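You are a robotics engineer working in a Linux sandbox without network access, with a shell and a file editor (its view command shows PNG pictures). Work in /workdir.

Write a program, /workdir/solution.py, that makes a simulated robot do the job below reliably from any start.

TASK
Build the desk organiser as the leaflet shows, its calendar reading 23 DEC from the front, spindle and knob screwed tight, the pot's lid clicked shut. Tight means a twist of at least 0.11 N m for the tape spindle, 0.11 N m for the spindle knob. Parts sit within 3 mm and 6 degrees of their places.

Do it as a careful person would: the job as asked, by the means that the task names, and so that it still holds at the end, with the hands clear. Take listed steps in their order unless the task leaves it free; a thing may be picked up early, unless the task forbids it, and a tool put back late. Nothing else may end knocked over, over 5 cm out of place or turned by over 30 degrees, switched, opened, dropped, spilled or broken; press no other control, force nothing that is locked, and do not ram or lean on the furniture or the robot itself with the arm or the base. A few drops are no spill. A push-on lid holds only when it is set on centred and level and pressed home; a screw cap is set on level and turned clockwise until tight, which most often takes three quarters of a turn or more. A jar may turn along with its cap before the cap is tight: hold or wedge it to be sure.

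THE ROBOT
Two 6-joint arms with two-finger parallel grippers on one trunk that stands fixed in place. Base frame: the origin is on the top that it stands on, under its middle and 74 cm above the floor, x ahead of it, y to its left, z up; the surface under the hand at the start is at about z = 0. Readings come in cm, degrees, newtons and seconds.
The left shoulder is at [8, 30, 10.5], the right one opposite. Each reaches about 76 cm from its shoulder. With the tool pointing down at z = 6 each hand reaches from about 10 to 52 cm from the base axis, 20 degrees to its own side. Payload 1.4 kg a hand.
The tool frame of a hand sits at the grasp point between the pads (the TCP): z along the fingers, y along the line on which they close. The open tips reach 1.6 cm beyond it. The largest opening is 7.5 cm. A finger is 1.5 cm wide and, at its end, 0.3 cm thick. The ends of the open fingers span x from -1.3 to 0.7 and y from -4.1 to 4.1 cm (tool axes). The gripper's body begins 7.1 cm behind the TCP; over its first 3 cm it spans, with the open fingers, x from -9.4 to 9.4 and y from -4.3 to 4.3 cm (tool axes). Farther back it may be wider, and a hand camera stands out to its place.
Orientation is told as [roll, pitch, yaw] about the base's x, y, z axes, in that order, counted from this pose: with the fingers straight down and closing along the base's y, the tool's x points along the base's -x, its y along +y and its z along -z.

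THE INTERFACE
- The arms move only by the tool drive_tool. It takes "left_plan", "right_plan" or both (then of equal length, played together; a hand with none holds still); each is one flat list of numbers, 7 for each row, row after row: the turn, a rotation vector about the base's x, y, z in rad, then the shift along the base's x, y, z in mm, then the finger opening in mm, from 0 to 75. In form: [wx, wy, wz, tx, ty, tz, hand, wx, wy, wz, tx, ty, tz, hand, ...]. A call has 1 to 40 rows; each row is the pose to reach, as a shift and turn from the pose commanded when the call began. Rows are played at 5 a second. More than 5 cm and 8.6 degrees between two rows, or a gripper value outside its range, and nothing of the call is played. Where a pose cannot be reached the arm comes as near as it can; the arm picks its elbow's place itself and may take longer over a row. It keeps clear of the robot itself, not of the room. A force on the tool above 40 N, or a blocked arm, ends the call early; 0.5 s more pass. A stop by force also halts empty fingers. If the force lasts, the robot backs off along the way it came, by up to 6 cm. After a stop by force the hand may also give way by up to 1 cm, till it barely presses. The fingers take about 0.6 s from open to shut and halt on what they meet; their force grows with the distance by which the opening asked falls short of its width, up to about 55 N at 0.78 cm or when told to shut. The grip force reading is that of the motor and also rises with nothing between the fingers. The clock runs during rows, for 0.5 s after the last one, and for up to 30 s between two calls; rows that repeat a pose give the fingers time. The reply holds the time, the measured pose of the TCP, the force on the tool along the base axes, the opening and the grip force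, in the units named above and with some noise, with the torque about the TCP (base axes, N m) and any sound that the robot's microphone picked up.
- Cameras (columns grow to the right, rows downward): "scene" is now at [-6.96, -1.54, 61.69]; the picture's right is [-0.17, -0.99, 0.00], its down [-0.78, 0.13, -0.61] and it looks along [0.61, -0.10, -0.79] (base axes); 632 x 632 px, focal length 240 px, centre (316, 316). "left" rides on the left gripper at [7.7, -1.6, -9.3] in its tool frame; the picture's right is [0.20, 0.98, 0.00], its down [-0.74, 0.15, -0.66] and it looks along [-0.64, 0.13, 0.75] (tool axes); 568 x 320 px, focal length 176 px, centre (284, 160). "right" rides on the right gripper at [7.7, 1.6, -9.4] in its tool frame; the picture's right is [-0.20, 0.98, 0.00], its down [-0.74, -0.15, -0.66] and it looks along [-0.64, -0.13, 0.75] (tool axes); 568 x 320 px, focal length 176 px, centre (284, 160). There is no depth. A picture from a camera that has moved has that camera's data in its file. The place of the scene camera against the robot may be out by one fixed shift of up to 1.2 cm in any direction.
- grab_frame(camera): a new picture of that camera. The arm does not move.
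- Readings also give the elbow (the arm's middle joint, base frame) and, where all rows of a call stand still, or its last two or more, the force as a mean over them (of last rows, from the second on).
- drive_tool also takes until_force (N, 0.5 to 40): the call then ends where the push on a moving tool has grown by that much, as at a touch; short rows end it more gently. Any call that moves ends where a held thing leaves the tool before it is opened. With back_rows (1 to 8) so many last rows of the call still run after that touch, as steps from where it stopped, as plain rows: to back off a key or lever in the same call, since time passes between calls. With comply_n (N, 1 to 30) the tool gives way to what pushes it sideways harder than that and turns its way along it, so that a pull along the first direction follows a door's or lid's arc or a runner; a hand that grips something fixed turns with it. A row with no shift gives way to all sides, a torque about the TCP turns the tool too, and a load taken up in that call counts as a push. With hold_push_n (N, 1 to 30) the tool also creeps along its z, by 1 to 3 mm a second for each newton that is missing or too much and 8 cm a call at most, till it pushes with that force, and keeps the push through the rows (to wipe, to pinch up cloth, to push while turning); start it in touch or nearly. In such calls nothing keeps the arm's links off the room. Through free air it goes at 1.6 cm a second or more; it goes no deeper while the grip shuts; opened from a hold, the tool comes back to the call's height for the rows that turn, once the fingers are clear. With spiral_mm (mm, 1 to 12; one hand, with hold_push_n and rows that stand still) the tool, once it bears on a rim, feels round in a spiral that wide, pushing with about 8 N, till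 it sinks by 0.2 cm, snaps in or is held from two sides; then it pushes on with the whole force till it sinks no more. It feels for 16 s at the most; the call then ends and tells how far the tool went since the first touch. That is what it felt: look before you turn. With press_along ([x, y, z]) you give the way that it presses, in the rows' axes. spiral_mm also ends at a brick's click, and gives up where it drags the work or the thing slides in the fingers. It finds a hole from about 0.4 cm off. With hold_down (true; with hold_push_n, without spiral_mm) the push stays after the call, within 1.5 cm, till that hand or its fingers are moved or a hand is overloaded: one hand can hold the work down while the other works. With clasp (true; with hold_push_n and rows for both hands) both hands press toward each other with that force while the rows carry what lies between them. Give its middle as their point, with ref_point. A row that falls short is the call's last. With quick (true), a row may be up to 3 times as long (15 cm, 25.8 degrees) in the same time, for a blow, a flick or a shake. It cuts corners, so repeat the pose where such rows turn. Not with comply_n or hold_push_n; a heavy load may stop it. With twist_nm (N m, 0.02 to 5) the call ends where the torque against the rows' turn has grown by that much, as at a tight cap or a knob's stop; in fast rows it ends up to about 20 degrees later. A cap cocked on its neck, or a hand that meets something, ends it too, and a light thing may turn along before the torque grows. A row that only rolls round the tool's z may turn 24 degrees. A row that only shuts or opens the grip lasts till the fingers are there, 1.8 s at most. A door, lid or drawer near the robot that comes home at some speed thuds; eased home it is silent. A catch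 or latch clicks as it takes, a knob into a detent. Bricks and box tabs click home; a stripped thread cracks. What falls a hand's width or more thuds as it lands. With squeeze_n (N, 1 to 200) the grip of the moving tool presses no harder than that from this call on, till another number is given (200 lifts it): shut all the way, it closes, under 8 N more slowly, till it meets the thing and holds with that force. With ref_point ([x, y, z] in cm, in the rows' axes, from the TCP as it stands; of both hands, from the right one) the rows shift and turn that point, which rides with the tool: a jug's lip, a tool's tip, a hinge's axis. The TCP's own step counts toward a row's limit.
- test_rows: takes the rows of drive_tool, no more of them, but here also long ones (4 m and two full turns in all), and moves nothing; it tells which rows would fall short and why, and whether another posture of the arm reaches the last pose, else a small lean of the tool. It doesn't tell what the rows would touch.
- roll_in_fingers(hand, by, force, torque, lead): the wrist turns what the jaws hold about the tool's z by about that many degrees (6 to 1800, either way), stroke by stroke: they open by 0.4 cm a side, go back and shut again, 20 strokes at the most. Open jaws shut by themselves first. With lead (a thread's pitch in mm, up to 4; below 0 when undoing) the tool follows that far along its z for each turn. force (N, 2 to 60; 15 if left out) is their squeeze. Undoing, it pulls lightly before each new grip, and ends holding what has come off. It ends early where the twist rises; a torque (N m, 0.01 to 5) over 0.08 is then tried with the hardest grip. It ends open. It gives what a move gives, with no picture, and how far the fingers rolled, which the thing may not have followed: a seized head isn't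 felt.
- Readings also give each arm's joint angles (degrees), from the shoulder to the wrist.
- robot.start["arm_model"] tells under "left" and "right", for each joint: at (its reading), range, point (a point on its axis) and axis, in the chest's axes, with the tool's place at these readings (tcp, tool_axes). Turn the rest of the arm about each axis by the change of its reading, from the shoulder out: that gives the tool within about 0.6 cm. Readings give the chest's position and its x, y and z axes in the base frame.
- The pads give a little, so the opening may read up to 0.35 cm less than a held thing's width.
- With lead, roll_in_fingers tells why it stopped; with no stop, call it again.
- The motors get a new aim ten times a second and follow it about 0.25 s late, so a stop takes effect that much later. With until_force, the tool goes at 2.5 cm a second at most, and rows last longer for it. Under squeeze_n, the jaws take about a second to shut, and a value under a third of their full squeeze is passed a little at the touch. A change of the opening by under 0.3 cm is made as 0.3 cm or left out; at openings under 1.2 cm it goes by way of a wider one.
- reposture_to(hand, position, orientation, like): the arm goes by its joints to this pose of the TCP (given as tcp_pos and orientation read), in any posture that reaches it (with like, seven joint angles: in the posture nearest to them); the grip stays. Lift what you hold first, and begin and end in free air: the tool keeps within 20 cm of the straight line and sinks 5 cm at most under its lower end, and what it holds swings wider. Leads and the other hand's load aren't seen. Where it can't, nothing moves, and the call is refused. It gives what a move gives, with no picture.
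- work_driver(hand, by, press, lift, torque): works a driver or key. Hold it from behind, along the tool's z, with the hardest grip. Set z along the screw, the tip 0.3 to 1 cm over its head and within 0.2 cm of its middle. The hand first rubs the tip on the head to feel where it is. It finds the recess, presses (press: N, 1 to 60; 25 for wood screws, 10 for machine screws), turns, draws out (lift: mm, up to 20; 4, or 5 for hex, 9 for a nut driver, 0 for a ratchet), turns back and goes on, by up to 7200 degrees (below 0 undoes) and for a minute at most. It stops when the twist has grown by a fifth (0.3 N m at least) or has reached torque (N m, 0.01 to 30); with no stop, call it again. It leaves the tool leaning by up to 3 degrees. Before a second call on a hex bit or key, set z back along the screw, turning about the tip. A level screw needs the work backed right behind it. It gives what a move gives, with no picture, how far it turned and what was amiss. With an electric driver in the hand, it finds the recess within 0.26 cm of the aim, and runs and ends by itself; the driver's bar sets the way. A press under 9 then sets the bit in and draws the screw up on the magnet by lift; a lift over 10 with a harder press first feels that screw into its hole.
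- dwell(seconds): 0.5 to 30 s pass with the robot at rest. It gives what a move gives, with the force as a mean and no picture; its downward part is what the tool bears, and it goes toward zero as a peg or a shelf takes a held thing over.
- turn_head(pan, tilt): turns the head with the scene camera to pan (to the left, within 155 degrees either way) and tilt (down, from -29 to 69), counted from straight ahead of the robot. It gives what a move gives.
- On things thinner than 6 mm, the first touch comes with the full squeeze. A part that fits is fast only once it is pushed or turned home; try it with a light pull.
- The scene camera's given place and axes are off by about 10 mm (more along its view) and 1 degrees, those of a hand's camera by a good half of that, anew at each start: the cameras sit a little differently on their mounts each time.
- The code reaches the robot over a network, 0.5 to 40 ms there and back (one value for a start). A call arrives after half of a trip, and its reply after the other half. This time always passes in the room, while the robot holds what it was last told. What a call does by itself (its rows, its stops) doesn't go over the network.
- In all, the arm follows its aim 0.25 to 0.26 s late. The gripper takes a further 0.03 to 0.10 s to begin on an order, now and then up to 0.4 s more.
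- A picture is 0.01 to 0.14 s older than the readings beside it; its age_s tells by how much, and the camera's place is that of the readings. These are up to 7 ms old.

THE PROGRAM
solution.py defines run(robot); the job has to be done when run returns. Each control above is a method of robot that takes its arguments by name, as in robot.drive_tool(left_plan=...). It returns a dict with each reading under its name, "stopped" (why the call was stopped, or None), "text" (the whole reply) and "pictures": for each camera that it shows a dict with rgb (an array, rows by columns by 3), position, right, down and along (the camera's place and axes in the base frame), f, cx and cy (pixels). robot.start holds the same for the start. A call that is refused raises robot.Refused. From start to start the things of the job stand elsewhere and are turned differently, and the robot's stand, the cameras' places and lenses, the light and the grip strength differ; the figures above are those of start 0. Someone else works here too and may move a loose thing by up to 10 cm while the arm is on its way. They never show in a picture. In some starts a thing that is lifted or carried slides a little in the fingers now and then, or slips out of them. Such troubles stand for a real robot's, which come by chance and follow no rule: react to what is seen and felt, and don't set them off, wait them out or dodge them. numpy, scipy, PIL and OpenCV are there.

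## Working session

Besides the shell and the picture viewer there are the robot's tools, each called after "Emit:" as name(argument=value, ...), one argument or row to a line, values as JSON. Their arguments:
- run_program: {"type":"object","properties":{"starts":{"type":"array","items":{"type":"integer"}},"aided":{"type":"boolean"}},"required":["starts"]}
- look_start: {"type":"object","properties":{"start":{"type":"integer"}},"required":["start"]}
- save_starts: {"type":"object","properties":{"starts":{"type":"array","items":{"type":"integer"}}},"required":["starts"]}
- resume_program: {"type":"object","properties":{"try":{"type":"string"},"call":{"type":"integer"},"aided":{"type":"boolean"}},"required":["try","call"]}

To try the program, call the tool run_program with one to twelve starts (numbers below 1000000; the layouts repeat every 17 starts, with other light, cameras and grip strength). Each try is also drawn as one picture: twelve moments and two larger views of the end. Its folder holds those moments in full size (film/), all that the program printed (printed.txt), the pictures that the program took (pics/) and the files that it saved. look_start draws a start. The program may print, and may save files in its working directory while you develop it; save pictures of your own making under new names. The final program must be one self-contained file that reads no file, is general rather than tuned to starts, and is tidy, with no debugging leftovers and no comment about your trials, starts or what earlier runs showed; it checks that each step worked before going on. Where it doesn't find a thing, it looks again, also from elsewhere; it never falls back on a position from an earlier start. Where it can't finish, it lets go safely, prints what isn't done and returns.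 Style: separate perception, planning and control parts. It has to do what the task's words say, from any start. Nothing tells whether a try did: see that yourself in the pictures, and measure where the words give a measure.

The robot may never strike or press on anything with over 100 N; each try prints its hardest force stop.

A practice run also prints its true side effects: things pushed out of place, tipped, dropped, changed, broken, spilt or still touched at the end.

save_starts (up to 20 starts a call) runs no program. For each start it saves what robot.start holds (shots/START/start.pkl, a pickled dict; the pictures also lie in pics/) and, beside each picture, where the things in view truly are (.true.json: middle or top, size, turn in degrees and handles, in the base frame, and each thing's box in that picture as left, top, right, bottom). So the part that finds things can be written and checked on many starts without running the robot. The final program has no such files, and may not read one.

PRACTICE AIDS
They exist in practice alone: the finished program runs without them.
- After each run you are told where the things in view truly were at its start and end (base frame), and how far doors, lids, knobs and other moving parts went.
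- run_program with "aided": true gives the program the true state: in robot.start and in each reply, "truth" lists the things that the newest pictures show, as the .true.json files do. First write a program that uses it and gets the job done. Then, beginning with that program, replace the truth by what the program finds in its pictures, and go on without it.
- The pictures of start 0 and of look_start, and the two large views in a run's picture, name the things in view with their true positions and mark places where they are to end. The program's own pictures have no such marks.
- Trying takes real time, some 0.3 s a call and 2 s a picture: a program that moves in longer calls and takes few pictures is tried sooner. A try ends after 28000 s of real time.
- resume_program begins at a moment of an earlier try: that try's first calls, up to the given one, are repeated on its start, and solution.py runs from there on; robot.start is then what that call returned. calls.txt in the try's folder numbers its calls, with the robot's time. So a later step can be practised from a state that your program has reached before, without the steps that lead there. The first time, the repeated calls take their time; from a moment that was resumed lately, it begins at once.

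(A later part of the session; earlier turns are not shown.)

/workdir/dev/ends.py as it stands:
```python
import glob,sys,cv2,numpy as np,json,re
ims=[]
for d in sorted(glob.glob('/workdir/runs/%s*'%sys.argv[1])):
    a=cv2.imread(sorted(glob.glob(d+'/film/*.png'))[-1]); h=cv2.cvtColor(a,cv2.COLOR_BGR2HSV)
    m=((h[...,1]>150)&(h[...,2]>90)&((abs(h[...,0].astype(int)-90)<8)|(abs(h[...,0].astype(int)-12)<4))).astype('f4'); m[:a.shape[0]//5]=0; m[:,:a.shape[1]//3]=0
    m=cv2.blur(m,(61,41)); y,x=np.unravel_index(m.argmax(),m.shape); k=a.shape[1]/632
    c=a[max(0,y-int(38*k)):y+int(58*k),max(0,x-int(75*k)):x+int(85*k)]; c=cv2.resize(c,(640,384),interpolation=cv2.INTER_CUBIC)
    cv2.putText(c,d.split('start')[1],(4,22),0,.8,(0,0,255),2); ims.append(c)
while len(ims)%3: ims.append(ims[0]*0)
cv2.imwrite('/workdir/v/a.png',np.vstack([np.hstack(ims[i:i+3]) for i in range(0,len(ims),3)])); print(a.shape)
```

Emit:
run_program(
  starts=[240,241,242,243,244,245,246,247,248,249,250,251],
)

```text
start 240: the program ran to its end; ended at 1029 s after 439 calls; force stops 0; side effects: none; picture: runs/037_start240/film.png
truly, at the start (base frame, cm): organiser base middle [29.1, -16.0, 1.5], turned -92.0 degrees; letter divider middle [34.3, 31.9, 2.9], turned -94.0 degrees; letter divider middle [23.1, 32.7, 3.7], turned -94.0 degrees; letter divider middle [39.9, 31.5, 4.4], turned -94.0 degrees; letter divider middle [28.7, 32.3, 5.2], turned -94.0 degrees; pencil cup middle [42.6, -48.9, 5.3], turned -136.0 degrees; pencil cup middle [25.1, -55.4, 4.6], turned -170.0 degrees; pencil cup middle [42.3, -37.3, 3.8], turned 160.0 degrees; date cube middle [48.6, 34.5, 1.8], turned 27.0 degrees; date cube middle [30.0, 19.2, 3.4], turned -4.0 degrees;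 month bar middle [22.5, 19.8, 3.1], turned -94.0 degrees; clip pot middle [31.5, -39.2, 2.4], turned 90.0 degrees; tape roll middle [22.3, -66.0, 0.8], turned -159.0 degrees; tape roll middle [23.7, -40.5, 1.6], turned 90.0 degrees; tape roll middle [23.7, -48.5, 1.6], turned 90.0 degrees; clip pot lid middle [31.5, -45.4, 2.1], turned 90.0 degrees
truly, at the end (base frame, cm): organiser base middle [29.0, -16.4, 1.5], turned -92.0 degrees; letter divider middle [24.5, -5.8, 3.3], turned -92.0 degrees; letter divider middle [27.8, -5.8, 4.1], turned -92.0 degrees; letter divider middle [30.9, -6.0, 4.8], turned -92.0 degrees; letter divider middle [34.1, -6.1, 5.6], turned -92.0 degrees; pencil cup middle [32.9, -15.0, 5.9], turned 72.0 degrees; pencil cup middle [32.7, -21.3, 5.2], turned -81.0 degrees; pencil cup middle [32.5, -27.4, 4.4], turned 33.0 degrees; date cube middle [27.4, -13.6, 3.3], turned -92.0 degrees; date cube middle [27.2, -17.6, 3.3], turned -91.0 degrees; month bar middle [23.6, -15.5, 2.2], turned -92.0 degrees; clip pot middle [25.3, -22.9, 3.0], turned -91.0 degrees; tape roll middle [25.2, -28.9, 2.8], turned 0.0 degrees; tape roll middle [25.1, -28.9, 4.3], turned 79.0 degrees; tape roll middle [25.1, -28.8, 5.8], turned 19.0 degrees; clip pot lid middle [25.3, -22.9, 5.3], turned 158.0 degrees
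Setback with the yellow cup: the yellow cup has slid in the fingers.
The organiser is built.

start 241: the program ran to its end; ended at 1123 s after 478 calls; force stops 0; side effects: none; picture: runs/037_start241/film.png
truly, at the start (base frame, cm): organiser base middle [30.3, -16.2, 1.5], turned -93.0 degrees; letter divider middle [34.3, 32.0, 2.9], turned -90.0 degrees; letter divider middle [23.1, 32.0, 3.7], turned -90.0 degrees; letter divider middle [39.9, 32.0, 4.4], turned -90.0 degrees; letter divider middle [28.7, 32.0, 5.2], turned -90.0 degrees; pencil cup middle [48.3, -54.4, 2.4], turned -91.0 degrees; pencil cup middle [27.2, -66.8, 3.8], turned -57.0 degrees; pencil cup middle [38.5, -40.8, 3.8], turned 87.0 degrees; date cube middle [46.6, 20.1, 1.8], turned 124.0 degrees; date cube middle [31.0, 19.0, 3.4], turned 0.0 degrees; month bar middle [23.5, 19.0, 3.1], turned -90.0 degrees; clip pot middle [30.8, -39.1, 2.4], turned 87.0 degrees; tape roll middle [22.0, -55.9, 1.6], turned 87.0 degrees; tape roll middle [21.0, -39.5, 1.6], turned -94.0 degrees; tape roll middle [42.2, -58.3, 1.3], turned -104.0 degrees; clip pot lid middle [30.4, -45.3, 2.1], turned 87.0 degrees
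truly, at the end (base frame, cm): organiser base middle [30.2, -16.4, 1.5], turned -94.0 degrees; letter divider middle [26.1, -5.6, 3.3], turned -94.0 degrees; letter divider middle [29.3, -5.9, 4.1], turned -94.0 degrees; letter divider middle [32.5, -6.1, 4.8], turned -94.0 degrees; letter divider middle [35.7, -6.2, 5.6], turned -94.0 degrees; pencil cup middle [34.1, -15.2, 5.9], turned -179.0 degrees; pencil cup middle [33.7, -21.4, 5.2], turned -161.0 degrees; pencil cup middle [33.2, -27.5, 4.4], turned -56.0 degrees; date cube middle [28.6, -13.5, 3.3], turned -94.0 degrees; date cube middle [28.3, -17.5, 3.3], turned -93.0 degrees; month bar middle [24.8, -15.2, 2.2], turned -94.0 degrees; clip pot middle [26.1, -22.7, 3.0], turned -77.0 degrees; tape roll middle [25.7, -28.7, 2.8], turned 153.0 degrees; tape roll middle [25.8, -28.7, 4.3], turned -26.0 degrees; tape roll middle [25.8, -28.7, 5.8], turned 161.0 degrees; clip pot lid middle [26.1, -22.7, 5.3], turned 173.0 degrees
Setback with the green roll: something has moved.
The organiser is built.

start 242: the program ran to its end; ended at 1193 s after 516 calls; force stops 0; side effects: none; picture: runs/037_start242/film.png
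truly, at the start (base frame, cm): organiser base middle [29.3, -18.0, 1.5], turned -88.0 degrees; letter divider middle [32.0, 33.2, 2.9], turned -85.0 degrees; letter divider middle [20.8, 32.3, 3.7], turned -85.0 degrees; letter divider middle [37.6, 33.7, 4.4], turned -85.0 degrees; letter divider middle [26.4, 32.8, 5.2], turned -85.0 degrees; pencil cup middle [22.2, -55.3, 5.3], turned -133.0 degrees; pencil cup middle [41.8, -48.2, 4.6], turned 97.0 degrees; pencil cup middle [40.5, -39.1, 3.8], turned 79.0 degrees; date cube middle [45.4, 14.3, 1.8], turned 82.0 degrees; date cube middle [29.7, 20.0, 3.4], turned 5.0 degrees; month bar middle [22.2, 19.4, 3.1], turned -85.0 degrees; clip pot middle [31.5, -39.2, 2.4], turned 90.0 degrees; tape roll middle [36.6, -65.7, 0.8], turned -26.0 degrees; tape roll middle [25.2, -65.2, 0.8], turned -152.0 degrees; clip pot lid middle [31.5, -45.4, 2.1], turned 90.0 degrees; tape spindle middle [31.5, -51.6, 3.8], turned 90.0 degrees
truly, at the end (base frame, cm): organiser base middle [29.3, -18.4, 1.5], turned -88.0 degrees; letter divider middle [24.1, -8.1, 3.3], turned -88.0 degrees; letter divider middle [27.3, -8.0, 4.1], turned -88.0 degrees; letter divider middle [30.5, -7.9, 4.8], turned -88.0 degrees; letter divider middle [33.7, -7.8, 5.6], turned -88.0 degrees; pencil cup middle [33.0, -16.8, 5.9], turned -91.0 degrees; pencil cup middle [33.3, -23.0, 5.2], turned 168.0 degrees; pencil cup middle [33.4, -29.2, 4.4], turned 30.0 degrees; date cube middle [27.4, -15.6, 3.3], turned -88.0 degrees; date cube middle [27.6, -19.7, 3.3], turned -88.0 degrees; month bar middle [23.8, -17.8, 2.2], turned -88.0 degrees; clip pot middle [25.9, -25.2, 3.0], turned 90.0 degrees; tape roll middle [26.0, -31.1, 2.8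], turned -84.0 degrees; tape roll middle [26.1, -31.1, 4.3], turned 104.0 degrees; tape roll middle [26.2, -31.1, 5.8], turned 179.0 degrees; clip pot lid middle [25.9, -25.2, 5.3], turned -169.0 degrees
Setback with the month bar: the month bar was not made out.
Setback with the pot: something has moved.
Setback with the orange cup: the orange cup was not made out.
The organiser is built.

start 243: the program ran to its end; ended at 1083 s after 450 calls; force stops 0; side effects: none; picture: runs/037_start243/film.png
truly, at the start (base frame, cm): organiser base middle [31.0, -16.0, 1.5], turned -83.0 degrees; letter divider middle [32.7, 32.7, 2.9], turned -88.0 degrees; letter divider middle [21.5, 32.4, 3.7], turned -88.0 degrees; letter divider middle [38.3, 32.9, 4.4], turned -88.0 degrees; letter divider middle [27.1, 32.6, 5.2], turned -88.0 degrees; pencil cup middle [21.2, -55.0, 5.3], turned -9.0 degrees; pencil cup middle [39.4, -52.0, 4.6], turned 158.0 degrees; pencil cup middle [37.6, -38.8, 3.8], turned 108.0 degrees; date cube middle [36.6, 25.1, 3.4], turned 96.0 degrees; date cube middle [29.8, 19.6, 3.4], turned 2.0 degrees; month bar middle [22.3, 19.4, 3.1], turned -88.0 degrees; clip pot middle [28.3, -38.9, 2.4], turned 90.0 degrees; tape roll middle [20.4, -65.8, 0.8], turned -42.0 degrees; tape roll middle [20.1, -48.3, 1.6], turned 178.0 degrees; tape roll middle [38.9, -65.1, 0.8], turned 131.0 degrees; clip pot lid middle [28.3, -45.1, 2.1], turned 90.0 degrees
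truly, at the end (base frame, cm): organiser base middle [30.9, -16.3, 1.5], turned -84.0 degrees; letter divider middle [25.0, -6.5, 3.3], turned -83.0 degrees; letter divider middle [28.1, -6.0, 4.1], turned -84.0 degrees; letter divider middle [31.3, -5.7, 4.8], turned -84.0 degrees; letter divider middle [34.4, -5.4, 5.6], turned -84.0 degrees; pencil cup middle [34.6, -14.4, 5.9], turned -2.0 degrees; pencil cup middle [35.2, -20.6, 5.2], turned 14.0 degrees; pencil cup middle [35.9, -26.7, 4.4], turned -56.0 degrees; date cube middle [28.8, -13.8, 3.3], turned -83.0 degrees; date cube middle [29.2, -17.7, 3.3], turned -83.0 degrees; month bar middle [25.4, -16.1, 2.2], turned -84.0 degrees; clip pot middle [28.0, -23.3, 3.0], turned 160.0 degrees; tape roll middle [28.8, -29.3, 2.8], turned -175.0 degrees; tape roll middle [28.7, -29.3, 4.3], turned -175.0 degrees; tape roll middle [28.7, -29.2, 5.8], turned -13.0 degrees; clip pot lid middle [28.0, -23.3, 5.3], turned -163.0 degrees
Setback with the pot: something has moved.
The organiser is built.

start 244: the program ran to its end; ended at 1064 s after 470 calls; force stops 0; side effects: none; picture: runs/037_start244/film.png
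truly, at the start (base frame, cm): organiser base middle [29.8, -17.6, 1.5], turned -86.0 degrees; letter divider middle [33.6, 32.2, 2.9], turned -90.0 degrees; letter divider middle [22.4, 32.2, 3.7], turned -90.0 degrees; letter divider middle [39.2, 32.3, 4.4], turned -90.0 degrees; letter divider middle [28.0, 32.2, 5.2], turned -90.0 degrees; pencil cup middle [25.9, -64.6, 4.5], turned -34.0 degrees; pencil cup middle [44.8, -59.7, 4.2], turned -138.0 degrees; pencil cup middle [42.8, -34.3, 3.5], turned -71.0 degrees; date cube middle [49.3, 21.6, 1.8], turned -63.0 degrees; date cube middle [30.4, 19.2, 3.4], turned 0.0 degrees; month bar middle [22.9, 19.2, 3.1], turned -90.0 degrees; clip pot middle [31.5, -39.2, 2.4], turned 90.0 degrees; tape roll middle [23.9, -48.5, 1.6], turned 57.0 degrees; tape roll middle [40.8, -47.8, 1.6], turned 42.0 degrees; clip pot lid middle [31.5, -45.4, 2.1], turned 90.0 degrees; tape spindle middle [31.5, -51.6, 3.8], turned 90.0 degrees
truly, at the end (base frame, cm): organiser base middle [29.2, -18.4, 1.5], turned -90.0 degrees; letter divider middle [24.3, -7.9, 3.3], turned -89.0 degrees; letter divider middle [27.5, -7.9, 4.1], turned -89.0 degrees; letter divider middle [30.7, -7.9, 4.8], turned -89.0 degrees; letter divider middle [33.9, -7.8, 5.6], turned -90.0 degrees; pencil cup middle [33.0, -16.8, 5.9], turned -144.0 degrees; pencil cup middle [33.0, -23.1, 5.2], turned -83.0 degrees; pencil cup middle [33.1, -29.2, 4.4], turned 149.0 degrees; date cube middle [27.4, -15.6, 3.3], turned -89.0 degrees; date cube middle [27.4, -19.5, 3.3], turned -90.0 degrees; month bar middle [23.7, -17.6, 2.2], turned -90.0 degrees; clip pot middle [25.7, -24.9, 3.0], turned 89.0 degrees; tape roll middle [25.7, -30.9, 2.8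], turned 136.0 degrees; tape roll middle [25.6, -31.0, 4.3], turned -47.0 degrees; tape roll middle [25.7, -31.0, 5.8], turned 34.0 degrees; clip pot lid middle [25.7, -24.9, 5.3], turned 119.0 degrees
Setback with the orange cup: the orange cup has slid in the fingers.
The organiser is built.

start 245: the program ran to its end; ended at 1244 s after 562 calls; force stops 0; side effects: none; picture: runs/037_start245/film.png
truly, at the start (base frame, cm): organiser base middle [26.2, -15.9, 1.5], turned -96.0 degrees; letter divider middle [29.3, 32.0, 2.9], turned -90.0 degrees; letter divider middle [18.1, 32.0, 3.7], turned -90.0 degrees; letter divider middle [34.9, 32.0, 4.4], turned -90.0 degrees; letter divider middle [23.7, 32.0, 5.2], turned -90.0 degrees; pencil cup middle [32.4, -48.0, 5.3], turned 90.0 degrees; pencil cup middle [32.5, -40.0, 3.8], turned 90.0 degrees; date cube middle [42.6, 25.0, 1.8], turned 57.0 degrees; date cube middle [26.0, 19.0, 3.4], turned 0.0 degrees; month bar middle [18.5, 19.0, 3.1], turned -90.0 degrees; clip pot middle [24.7, -38.7, 2.4], turned 90.0 degrees; tape roll middle [19.1, -65.7, 0.8], turned -166.0 degrees; tape roll middle [29.1, -65.8, 0.8], turned 123.0 degrees; tape roll middle [16.0, -46.6, 1.6], turned -177.0 degrees; clip pot lid middle [24.6, -44.9, 2.1], turned 90.0 degrees; tape spindle middle [24.6, -51.1, 3.8], turned 90.0 degrees
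truly, at the end (base frame, cm): organiser base middle [25.4, -16.4, 1.5], turned -99.0 degrees; letter divider middle [22.3, -5.3, 3.3], turned -98.0 degrees; letter divider middle [25.4, -5.8, 4.1], turned -99.0 degrees; letter divider middle [28.6, -6.3, 4.8], turned -99.0 degrees; letter divider middle [31.7, -6.8, 5.6], turned -99.0 degrees; pencil cup middle [29.3, -15.5, 5.9], turned 71.0 degrees; pencil cup middle [28.4, -21.6, 5.2], turned -97.0 degrees; pencil cup middle [27.4, -27.8, 4.4], turned 152.0 degrees; date cube middle [24.1, -13.4, 3.3], turned -99.0 degrees; date cube middle [23.4, -17.3, 3.3], turned -99.0 degrees; month bar middle [20.1, -14.7, 2.2], turned -99.0 degrees; clip pot middle [20.8, -22.3, 3.0], turned 92.0 degrees; tape roll middle [19.9, -28.2, 2.8], turned -45.0 degrees; tape roll middle [19.9, -28.3, 4.3], turned -95.0 degrees; tape roll middle [19.9, -28.3, 5.8], turned -115.0 degrees; clip pot lid middle [20.8, -22.3, 5.3], turned -129.0 degrees
The organiser is built.

start 246: the program ran to its end; ended at 1076 s after 484 calls; force stops 0; side effects: none; picture: runs/037_start246/film.png
truly, at the start (base frame, cm): organiser base middle [28.5, -16.2, 1.5], turned -92.0 degrees; letter divider middle [32.5, 33.0, 2.9], turned -88.0 degrees; letter divider middle [21.3, 32.6, 3.7], turned -88.0 degrees; letter divider middle [38.1, 33.1, 4.4], turned -88.0 degrees; letter divider middle [26.9, 32.8, 5.2], turned -88.0 degrees; pencil cup middle [39.9, -65.5, 4.5], turned 77.0 degrees; pencil cup middle [44.8, -55.5, 4.2], turned -169.0 degrees; pencil cup middle [41.9, -42.6, 3.8], turned -155.0 degrees; date cube middle [40.6, 15.3, 3.4], turned 74.0 degrees; date cube middle [29.6, 19.9, 3.4],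 turned 2.0 degrees; month bar middle [22.1, 19.6, 3.1], turned -88.0 degrees; clip pot middle [31.5, -39.2, 2.4], turned 90.0 degrees; tape roll middle [22.6, -65.5, 0.8], turned 136.0 degrees; tape roll middle [25.2, -56.5, 1.6], turned 155.0 degrees; tape roll middle [21.3, -47.3, 1.6], turned 176.0 degrees; clip pot lid middle [31.5, -45.4, 2.1], turned 90.0 degrees
truly, at the end (base frame, cm): organiser base middle [28.1, -16.9, 1.5], turned -92.0 degrees; letter divider middle [23.7, -6.3, 3.3], turned -93.0 degrees; letter divider middle [26.9, -6.3, 4.1], turned -92.0 degrees; letter divider middle [30.1, -6.5, 4.8], turned -93.0 degrees; letter divider middle [33.3, -6.6, 5.6], turned -93.0 degrees; pencil cup middle [32.0, -15.5, 5.9], turned -75.0 degrees; pencil cup middle [31.7, -21.8, 5.2], turned -58.0 degrees; pencil cup middle [31.4, -27.9, 4.4], turned -147.0 degrees; date cube middle [26.5, -14.0, 3.3], turned -92.0 degrees; date cube middle [26.3, -18.0, 3.3], turned -93.0 degrees; month bar middle [22.7, -15.9, 2.2], turned -92.0 degrees; clip pot middle [24.2, -23.4, 3.0], turned 84.0 degrees; tape roll middle [24.1, -29.4, 2.8], turned 164.0 degrees; tape roll middle [23.9, -29.4, 4.3], turned -137.0 degrees; tape roll middle [24.0, -29.3, 5.8], turned -126.0 degrees; clip pot lid middle [24.2, -23.4, 5.3], turned 57.0 degrees
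Setback with the pink roll: something has moved.
Setback with the orange cube: the orange cube has slid in the fingers.
Setback with the orange cup: the orange cup has slid in the fingers.
The organiser is built.

start 247: the program ran to its end; ended at 1043 s after 449 calls; force stops 0; side effects: none; picture: runs/037_start247/film.png
truly, at the start (base frame, cm): organiser base middle [29.3, -16.4, 1.5], turned -94.0 degrees; letter divider middle [34.3, 32.0, 2.9], turned -90.0 degrees; letter divider middle [23.1, 32.0, 3.7], turned -90.0 degrees; letter divider middle [39.9, 32.0, 4.4], turned -90.0 degrees; letter divider middle [28.7, 32.0, 5.2], turned -90.0 degrees; pencil cup middle [38.1, -65.5, 4.5], turned 124.0 degrees; pencil cup middle [29.9, -66.0, 3.8], turned 9.0 degrees; pencil cup middle [23.3, -38.4, 3.8], turned 42.0 degrees; date cube middle [42.3, 16.1, 3.4], turned -9.0 degrees; date cube middle [31.0, 19.0, 3.4], turned 0.0 degrees; month bar middle [23.5, 19.0, 3.1], turned -90.0 degrees; clip pot middle [31.5, -39.2, 2.4], turned 90.0 degrees; tape roll middle [40.1, -52.6, 1.6], turned 170.0 degrees; tape roll middle [21.3, -64.8, 0.8], turned 155.0 degrees; tape roll middle [20.2, -49.7, 1.6], turned -116.0 degrees; clip pot lid middle [31.5, -45.4, 2.1], turned 90.0 degrees
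truly, at the end (base frame, cm): organiser base middle [28.8, -16.9, 1.5], turned -96.0 degrees; letter divider middle [25.2, -6.0, 3.3], turned -96.0 degrees; letter divider middle [28.4, -6.3, 4.1], turned -96.0 degrees; letter divider middle [31.6, -6.7, 4.8], turned -96.0 degrees; letter divider middle [34.8, -7.1, 5.6], turned -97.0 degrees; pencil cup middle [32.8, -15.9, 5.9], turned -23.0 degrees; pencil cup middle [32.1, -22.0, 5.2], turned -108.0 degrees; pencil cup middle [31.3, -28.1, 4.4], turned -25.0 degrees; date cube middle [27.4, -13.9, 3.3], turned -96.0 degrees; date cube middle [26.9, -18.0, 3.3], turned -96.0 degrees; month bar middle [23.5, -15.6, 2.2], turned -96.0 degrees; clip pot middle [24.5, -23.1, 3.0], turned 103.0 degrees; tape roll middle [23.8, -29.0, 2.8], turned 153.0 degrees; tape roll middle [23.8, -29.0, 4.3], turned -32.0 degrees; tape roll middle [23.9, -29.1, 5.8], turned -3.0 degrees; clip pot lid middle [24.5, -23.1, 5.3], turned 112.0 degrees
The organiser is built.

start 248: the program ran to its end; ended at 1084 s after 448 calls; force stops 0; side effects: none; picture: runs/037_start248/film.png
truly, at the start (base frame, cm): organiser base middle [28.5, -18.0, 1.5], turned -90.0 degrees; letter divider middle [32.8, 32.0, 2.9], turned -91.0 degrees; letter divider middle [21.6, 32.2, 3.7], turned -91.0 degrees; letter divider middle [38.4, 31.9, 4.4], turned -91.0 degrees; letter divider middle [27.2, 32.1, 5.2], turned -91.0 degrees; pencil cup middle [39.6, -46.8, 5.3], turned -74.0 degrees; pencil cup middle [45.6, -57.8, 4.1], turned 78.0 degrees; pencil cup middle [44.1, -39.0, 3.6], turned 146.0 degrees; date cube middle [39.6, -9.2, 1.8], turned -112.0 degrees; date cube middle [29.2, 19.1, 3.4],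 turned -1.0 degrees; month bar middle [21.7, 19.2, 3.1], turned -91.0 degrees; clip pot middle [31.5, -39.2, 2.4], turned 90.0 degrees; tape roll middle [45.0, -65.6, 0.8], turned -147.0 degrees; tape roll middle [23.7, -40.5, 1.6], turned 90.0 degrees; tape roll middle [24.7, -57.8, 1.6], turned 17.0 degrees; clip pot lid middle [31.5, -45.4, 2.1], turned 90.0 degrees
truly, at the end (base frame, cm): organiser base middle [28.3, -18.6, 1.5], turned -91.0 degrees; letter divider middle [23.6, -8.1, 3.3], turned -91.0 degrees; letter divider middle [26.9, -8.1, 4.1], turned -91.0 degrees; letter divider middle [30.1, -8.2, 4.8], turned -91.0 degrees; letter divider middle [33.2, -8.2, 5.6], turned -91.0 degrees; pencil cup middle [32.1, -17.2, 5.9], turned 136.0 degrees; pencil cup middle [32.0, -23.5, 5.2], turned 154.0 degrees; pencil cup middle [31.9, -29.7, 4.4], turned -153.0 degrees; date cube middle [26.6, -15.8, 3.3], turned -91.0 degrees; date cube middle [26.5, -19.8, 3.3], turned -91.0 degrees; month bar middle [22.9, -17.8, 2.2], turned -91.0 degrees; clip pot middle [24.6, -25.3, 3.0], turned -99.0 degrees; tape roll middle [24.5, -31.1, 2.8], turned 113.0 degrees; tape roll middle [24.4, -31.1, 4.3], turned 80.0 degrees; tape roll middle [24.5, -31.2, 5.8], turned -23.0 degrees; clip pot lid middle [24.6, -25.3, 5.3], turned -171.0 degrees
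The organiser is built.

start 249: the program ran to its end; ended at 1081 s after 459 calls; force stops 0; side effects: none; picture: runs/037_start249/film.png
truly, at the start (base frame, cm): organiser base middle [29.3, -17.6, 1.5], turned -95.0 degrees; letter divider middle [34.3, 32.9, 2.9], turned -90.0 degrees; letter divider middle [23.1, 32.8, 3.7], turned -90.0 degrees; letter divider middle [39.9, 32.9, 4.4], turned -90.0 degrees; letter divider middle [28.7, 32.9, 5.2], turned -90.0 degrees; pencil cup middle [31.9, -65.6, 4.5], turned -12.0 degrees; pencil cup middle [40.7, -66.1, 3.8], turned 72.0 degrees; pencil cup middle [39.3, -40.5, 3.8], turned 90.0 degrees; date cube middle [16.9, 15.5, 1.8], turned 8.0 degrees; date cube middle [31.1, 19.9, 3.4], turned 0.0 degrees; month bar middle [23.6, 19.8, 3.1], turned -90.0 degrees; clip pot middle [31.5, -39.2, 2.4], turned 90.0 degrees; tape roll middle [24.1, -61.9, 1.3], turned 136.0 degrees; tape roll middle [38.7, -47.3, 1.6], turned -64.0 degrees; tape roll middle [23.7, -48.5, 1.6], turned 90.0 degrees; clip pot lid middle [31.5, -45.4, 2.1], turned 90.0 degrees
truly, at the end (base frame, cm): organiser base middle [28.9, -18.3, 1.5], turned -98.0 degrees; letter divider middle [25.6, -7.3, 3.3], turned -98.0 degrees; letter divider middle [28.7, -7.6, 4.1], turned -98.0 degrees; letter divider middle [31.9, -8.1, 4.8], turned -98.0 degrees; letter divider middle [35.1, -8.5, 5.6], turned -98.0 degrees; pencil cup middle [32.8, -17.3, 5.9], turned 61.0 degrees; pencil cup middle [32.0, -23.4, 5.2], turned -135.0 degrees; pencil cup middle [31.1, -29.6, 4.4], turned -87.0 degrees; date cube middle [27.5, -15.3, 3.3], turned -98.0 degrees; date cube middle [27.0, -19.2, 3.3], turned -98.0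 degrees; month bar middle [23.6, -16.7, 2.2], turned -98.0 degrees; clip pot middle [24.4, -24.3, 3.0], turned -76.0 degrees; tape roll middle [23.5, -30.2, 2.8], turned -140.0 degrees; tape roll middle [23.6, -30.2, 4.3], turned 69.0 degrees; tape roll middle [23.5, -30.3, 5.8], turned 142.0 degrees; clip pot lid middle [24.4, -24.3, 5.3], turned 152.0 degrees
Setback with the orange cube: the orange cube has slid in the fingers.
Setback with the orange cup: the orange cup has slid in the fingers.
The organiser is built.

start 250: the program ran to its end; ended at 1102 s after 474 calls; force stops 0; side effects: none; picture: runs/037_start250/film.png
truly, at the start (base frame, cm): organiser base middle [29.2, -16.5, 1.5], turned -90.0 degrees; letter divider middle [34.7, 31.7, 2.9], turned -95.0 degrees; letter divider middle [23.6, 32.7, 3.7], turned -95.0 degrees; letter divider middle [40.3, 31.1, 4.4], turned -95.0 degrees; letter divider middle [29.2, 32.2, 5.2], turned -95.0 degrees; pencil cup middle [39.3, -48.5, 5.3], turned 90.0 degrees; pencil cup middle [42.9, -65.8, 3.8], turned 152.0 degrees; pencil cup middle [45.2, -40.7, 3.4], turned 117.0 degrees; date cube middle [15.4, 6.5, 1.8], turned -177.0 degrees; date cube middle [30.3, 19.0, 3.4], turned -5.0 degrees; month bar middle [22.8, 19.7, 3.1], turned -95.0 degrees; clip pot middle [31.5, -39.2, 2.4], turned 90.0 degrees; tape roll middle [21.0, -62.2, 1.3], turned -76.0 degrees; tape roll middle [23.0, -38.0, 1.6], turned 67.0 degrees; tape roll middle [23.7, -48.5, 1.6], turned 90.0 degrees; clip pot lid middle [31.5, -45.4, 2.1], turned 90.0 degrees
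truly, at the end (base frame, cm): organiser base middle [28.5, -17.1, 1.5], turned -93.0 degrees; letter divider middle [24.2, -6.4, 3.3], turned -93.0 degrees; letter divider middle [27.4, -6.5, 4.1], turned -92.0 degrees; letter divider middle [30.6, -6.7, 4.8], turned -92.0 degrees; letter divider middle [33.7, -6.8, 5.6], turned -93.0 degrees; pencil cup middle [32.4, -15.7, 5.9], turned -52.0 degrees; pencil cup middle [32.1, -21.9, 5.2], turned -140.0 degrees; pencil cup middle [31.9, -28.2, 4.4], turned -144.0 degrees; date cube middle [26.9, -14.1, 3.3], turned -92.0 degrees; date cube middle [26.6, -18.2, 3.3], turned -93.0 degrees; month bar middle [23.1, -16.1, 2.2], turned -93.0 degrees; clip pot middle [24.7, -23.5, 3.0], turned -94.0 degrees; tape roll middle [24.4, -29.5, 2.8], turned 11.0 degrees; tape roll middle [24.4, -29.4, 4.3], turned 85.0 degrees; tape roll middle [24.4, -29.4, 5.8], turned 168.0 degrees; clip pot lid middle [24.7, -23.5, 5.3], turned -134.0 degrees
The organiser is built.

start 251: the program ran to its end; ended at 1040 s after 445 calls; force stops 0; side effects: none; picture: runs/037_start251/film.png
truly, at the start (base frame, cm): organiser base middle [29.1, -17.6, 1.5], turned -89.0 degrees; letter divider middle [32.7, 32.2, 2.9], turned -89.0 degrees; letter divider middle [21.5, 32.1, 3.7], turned -89.0 degrees; letter divider middle [38.3, 32.2, 4.4], turned -89.0 degrees; letter divider middle [27.1, 32.1, 5.2], turned -89.0 degrees; pencil cup middle [39.3, -48.5, 5.3], turned 90.0 degrees; pencil cup middle [44.0, -64.7, 3.8], turned 62.0 degrees; pencil cup middle [35.1, -65.7, 3.0], turned 148.0 degrees; date cube middle [46.7, 33.7, 1.8], turned 35.0 degrees; date cube middle [29.5, 19.2, 3.4], turned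 1.0 degrees; month bar middle [22.0, 19.1, 3.1], turned -89.0 degrees; clip pot middle [31.5, -39.2, 2.4], turned 90.0 degrees; tape roll middle [26.4, -66.5, 0.8], turned 11.0 degrees; tape roll middle [23.7, -40.5, 1.6], turned 90.0 degrees; tape roll middle [37.8, -41.8, 1.6], turned 74.0 degrees; clip pot lid middle [31.5, -45.4, 2.1], turned 90.0 degrees
truly, at the end (base frame, cm): organiser base middle [28.7, -17.9, 1.5], turned -91.0 degrees; letter divider middle [24.0, -7.4, 3.3], turned -90.0 degrees; letter divider middle [27.3, -7.4, 4.1], turned -90.0 degrees; letter divider middle [30.4, -7.5, 4.8], turned -90.0 degrees; letter divider middle [33.6, -7.5, 5.6], turned -90.0 degrees; pencil cup middle [32.6, -16.5, 5.9], turned -50.0 degrees; pencil cup middle [32.5, -22.6, 5.2], turned 132.0 degrees; pencil cup middle [32.5, -28.9, 4.4], turned -143.0 degrees; date cube middle [27.0, -15.1, 3.3], turned -90.0 degrees; date cube middle [26.9, -19.1, 3.3], turned -91.0 degrees; month bar middle [23.3, -17.1, 2.2], turned -90.0 degrees; clip pot middle [25.1, -24.5, 3.0], turned -91.0 degrees; tape roll middle [25.0, -30.5, 2.8], turned -179.0 degrees; tape roll middle [25.0, -30.6, 4.3], turned 79.0 degrees; tape roll middle [25.1, -30.5, 5.8], turned 24.0 degrees; clip pot lid middle [25.1, -24.5, 5.3], turned -161.0 degrees
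The organiser is built.
```

```bash
cd /workdir && python3 dev/ends.py 037 && python3 dev/fronts2.py 037 && ls runs/037_start240 runs/037_start240/film | head -40
```

```text
(400, 640, 3)
runs/037_start240:
calls.txt
film
film.png
pics
printed.txt
solution.py

runs/037_start240/film:
00_0s.png
01_44s.png
02_82s.png
03_165s.png
04_269s.png
05_376s.png
06_479s.png
07_582s.png
08_657s.png
09_753s.png
10_889s.png
11_1029s.png
```

View /workdir/v/a.png

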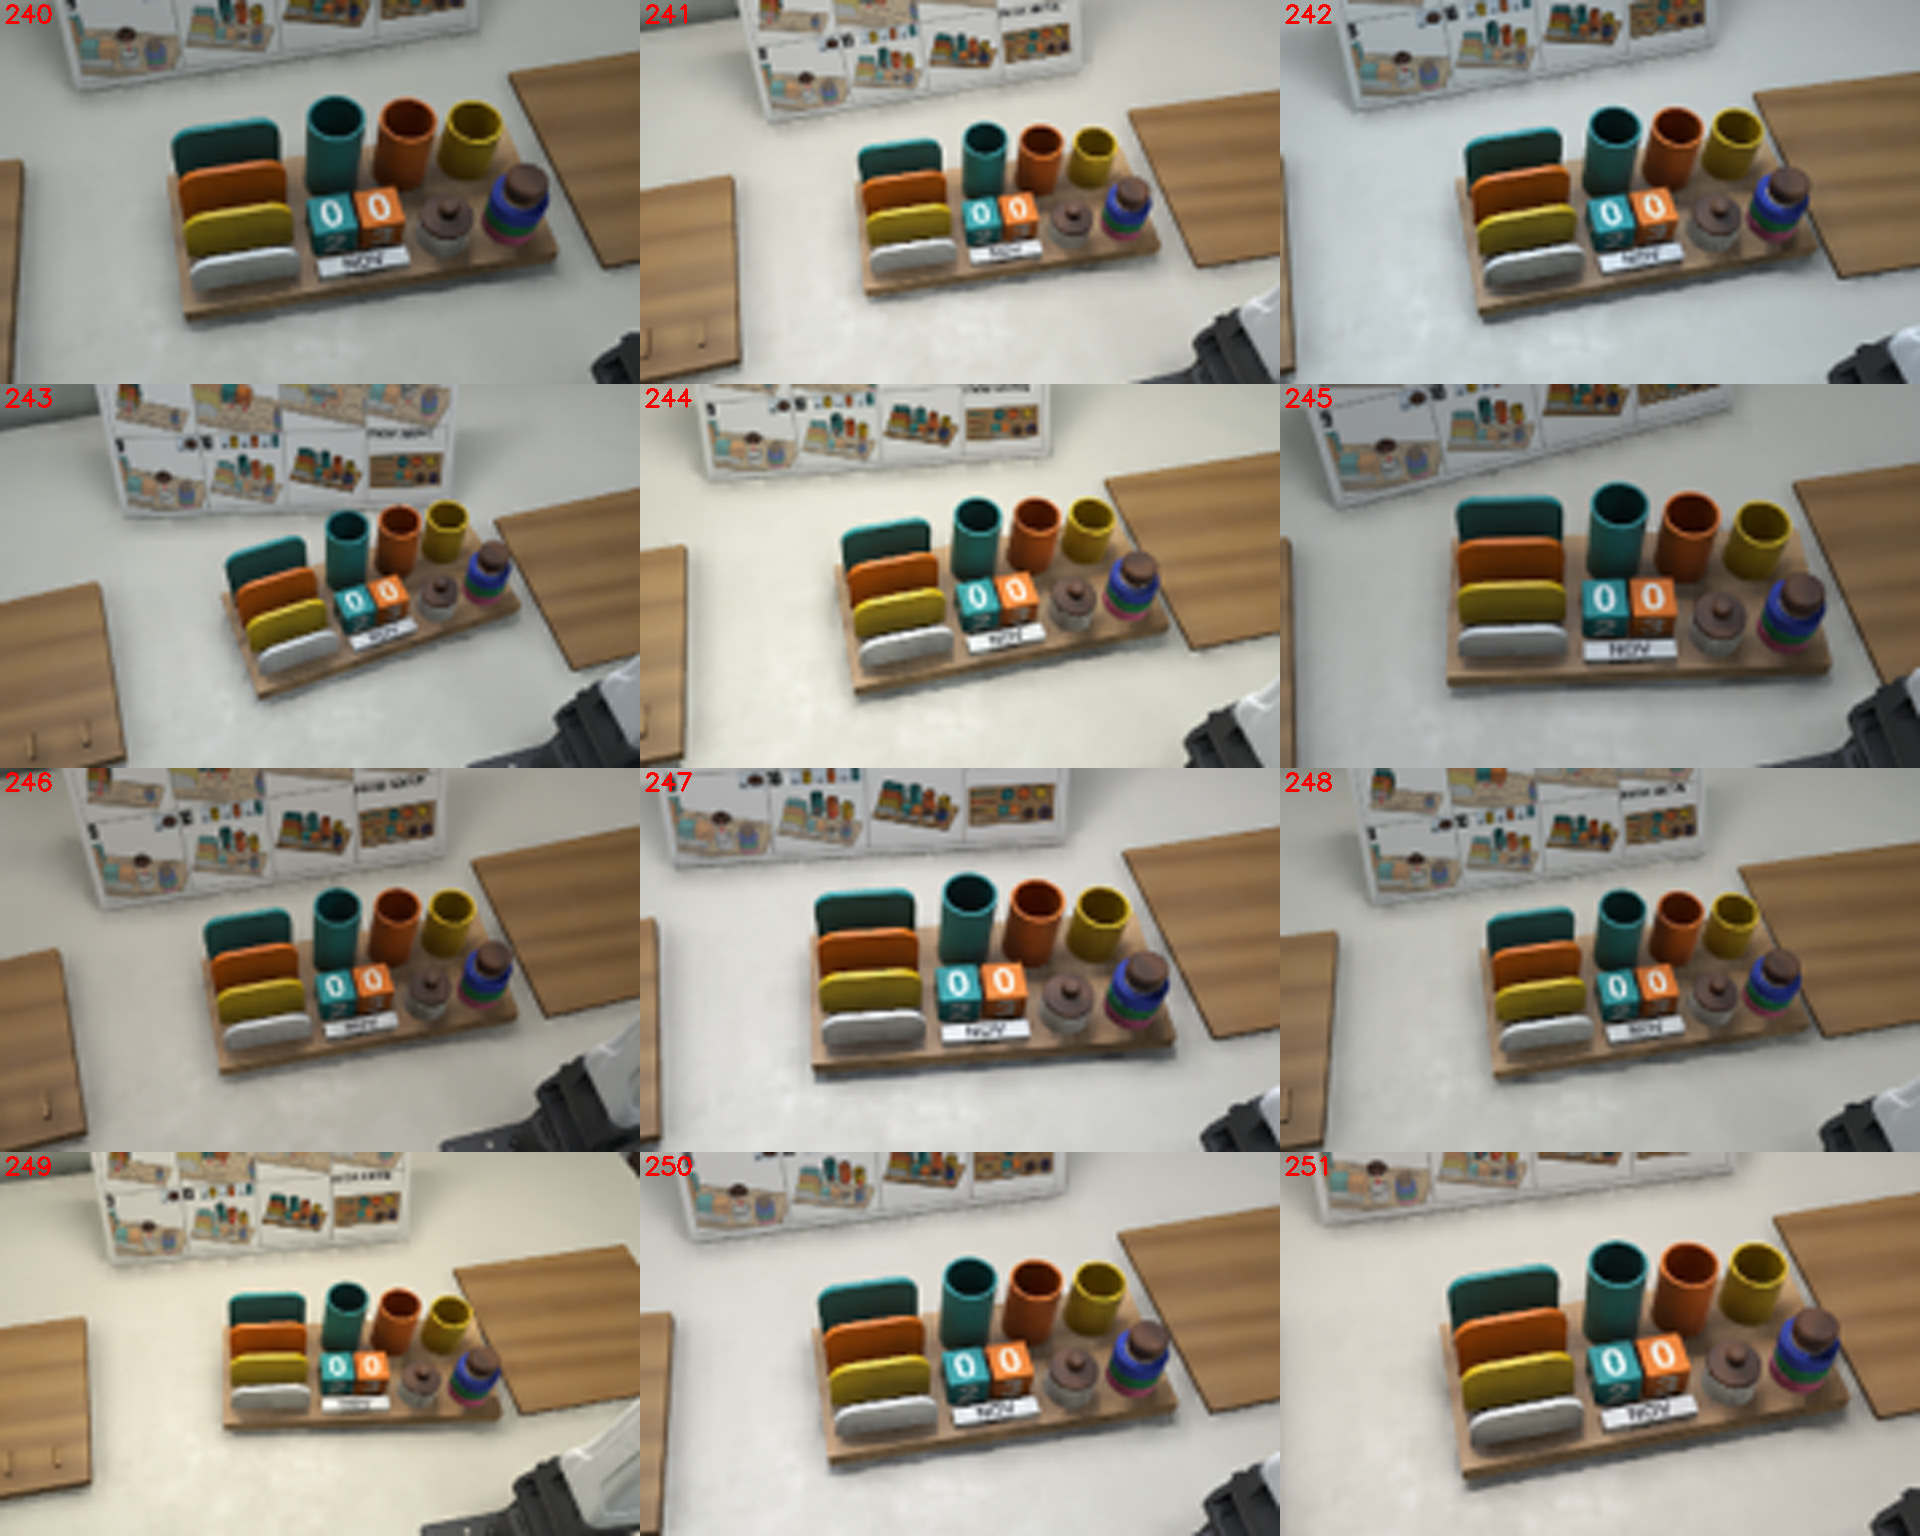

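View /workdir/v/b.png

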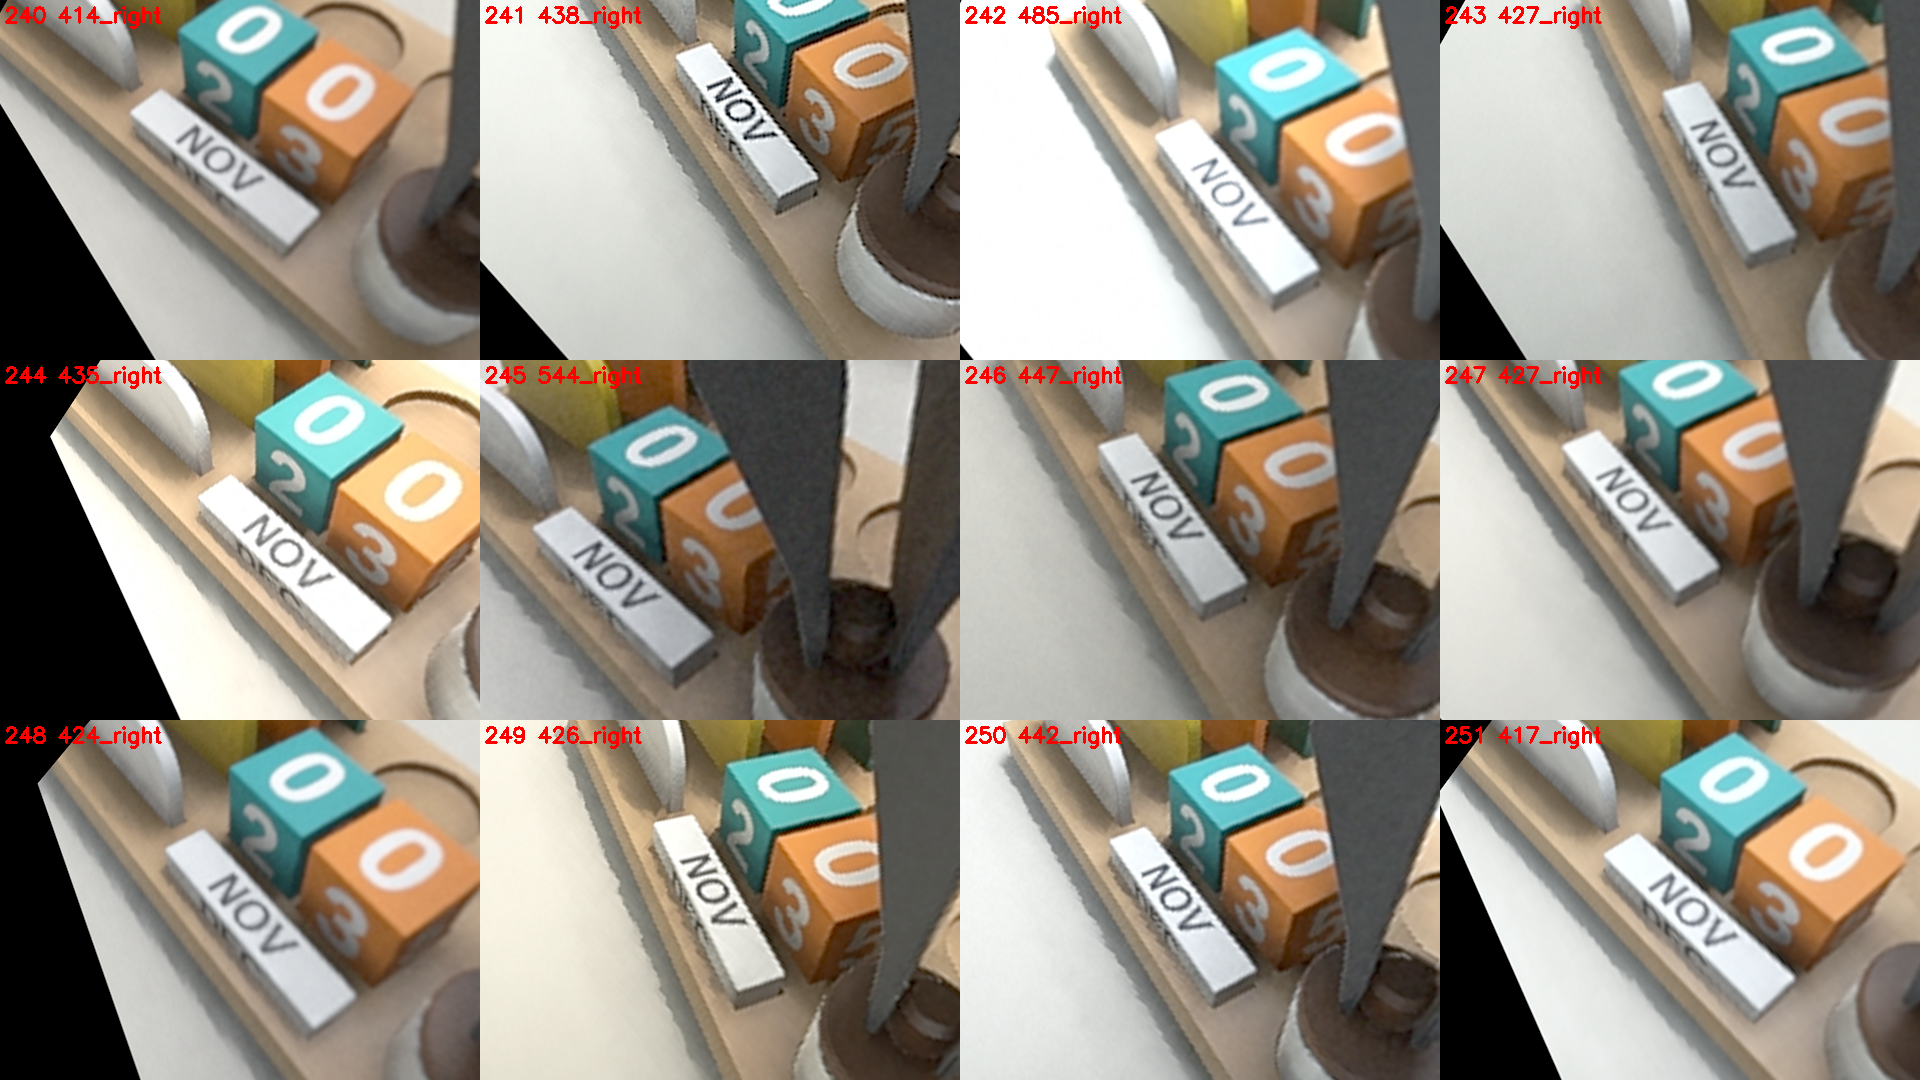

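```bash
cd /workdir && sed -n 1,6p runs/037_start245/calls.txt | cut -c1-300; grep -c . runs/037_start245/calls.txt; grep -i "twist" runs/037_start245/calls.txt | cut -c1-260 | tail -8; for d in runs/037_start*; do echo $d $(grep -ic "thud" $d/calls.txt) $(grep -ic "click\|snap" $d/calls.txt); done
```

```text
1 2.0 s drive_tool
2 4.9 s drive_tool
3 4.9 s grab_frame
4 6.7 s drive_tool
5 11.4 s drive_tool
6 11.4 s grab_frame
562
runs/037_start240 0 0
runs/037_start241 0 0
runs/037_start242 0 0
runs/037_start243 0 0
runs/037_start244 0 0
runs/037_start245 0 0
runs/037_start246 0 0
runs/037_start247 0 0
runs/037_start248 0 0
runs/037_start249 0 0
runs/037_start250 0 0
runs/037_start251 0 0
```

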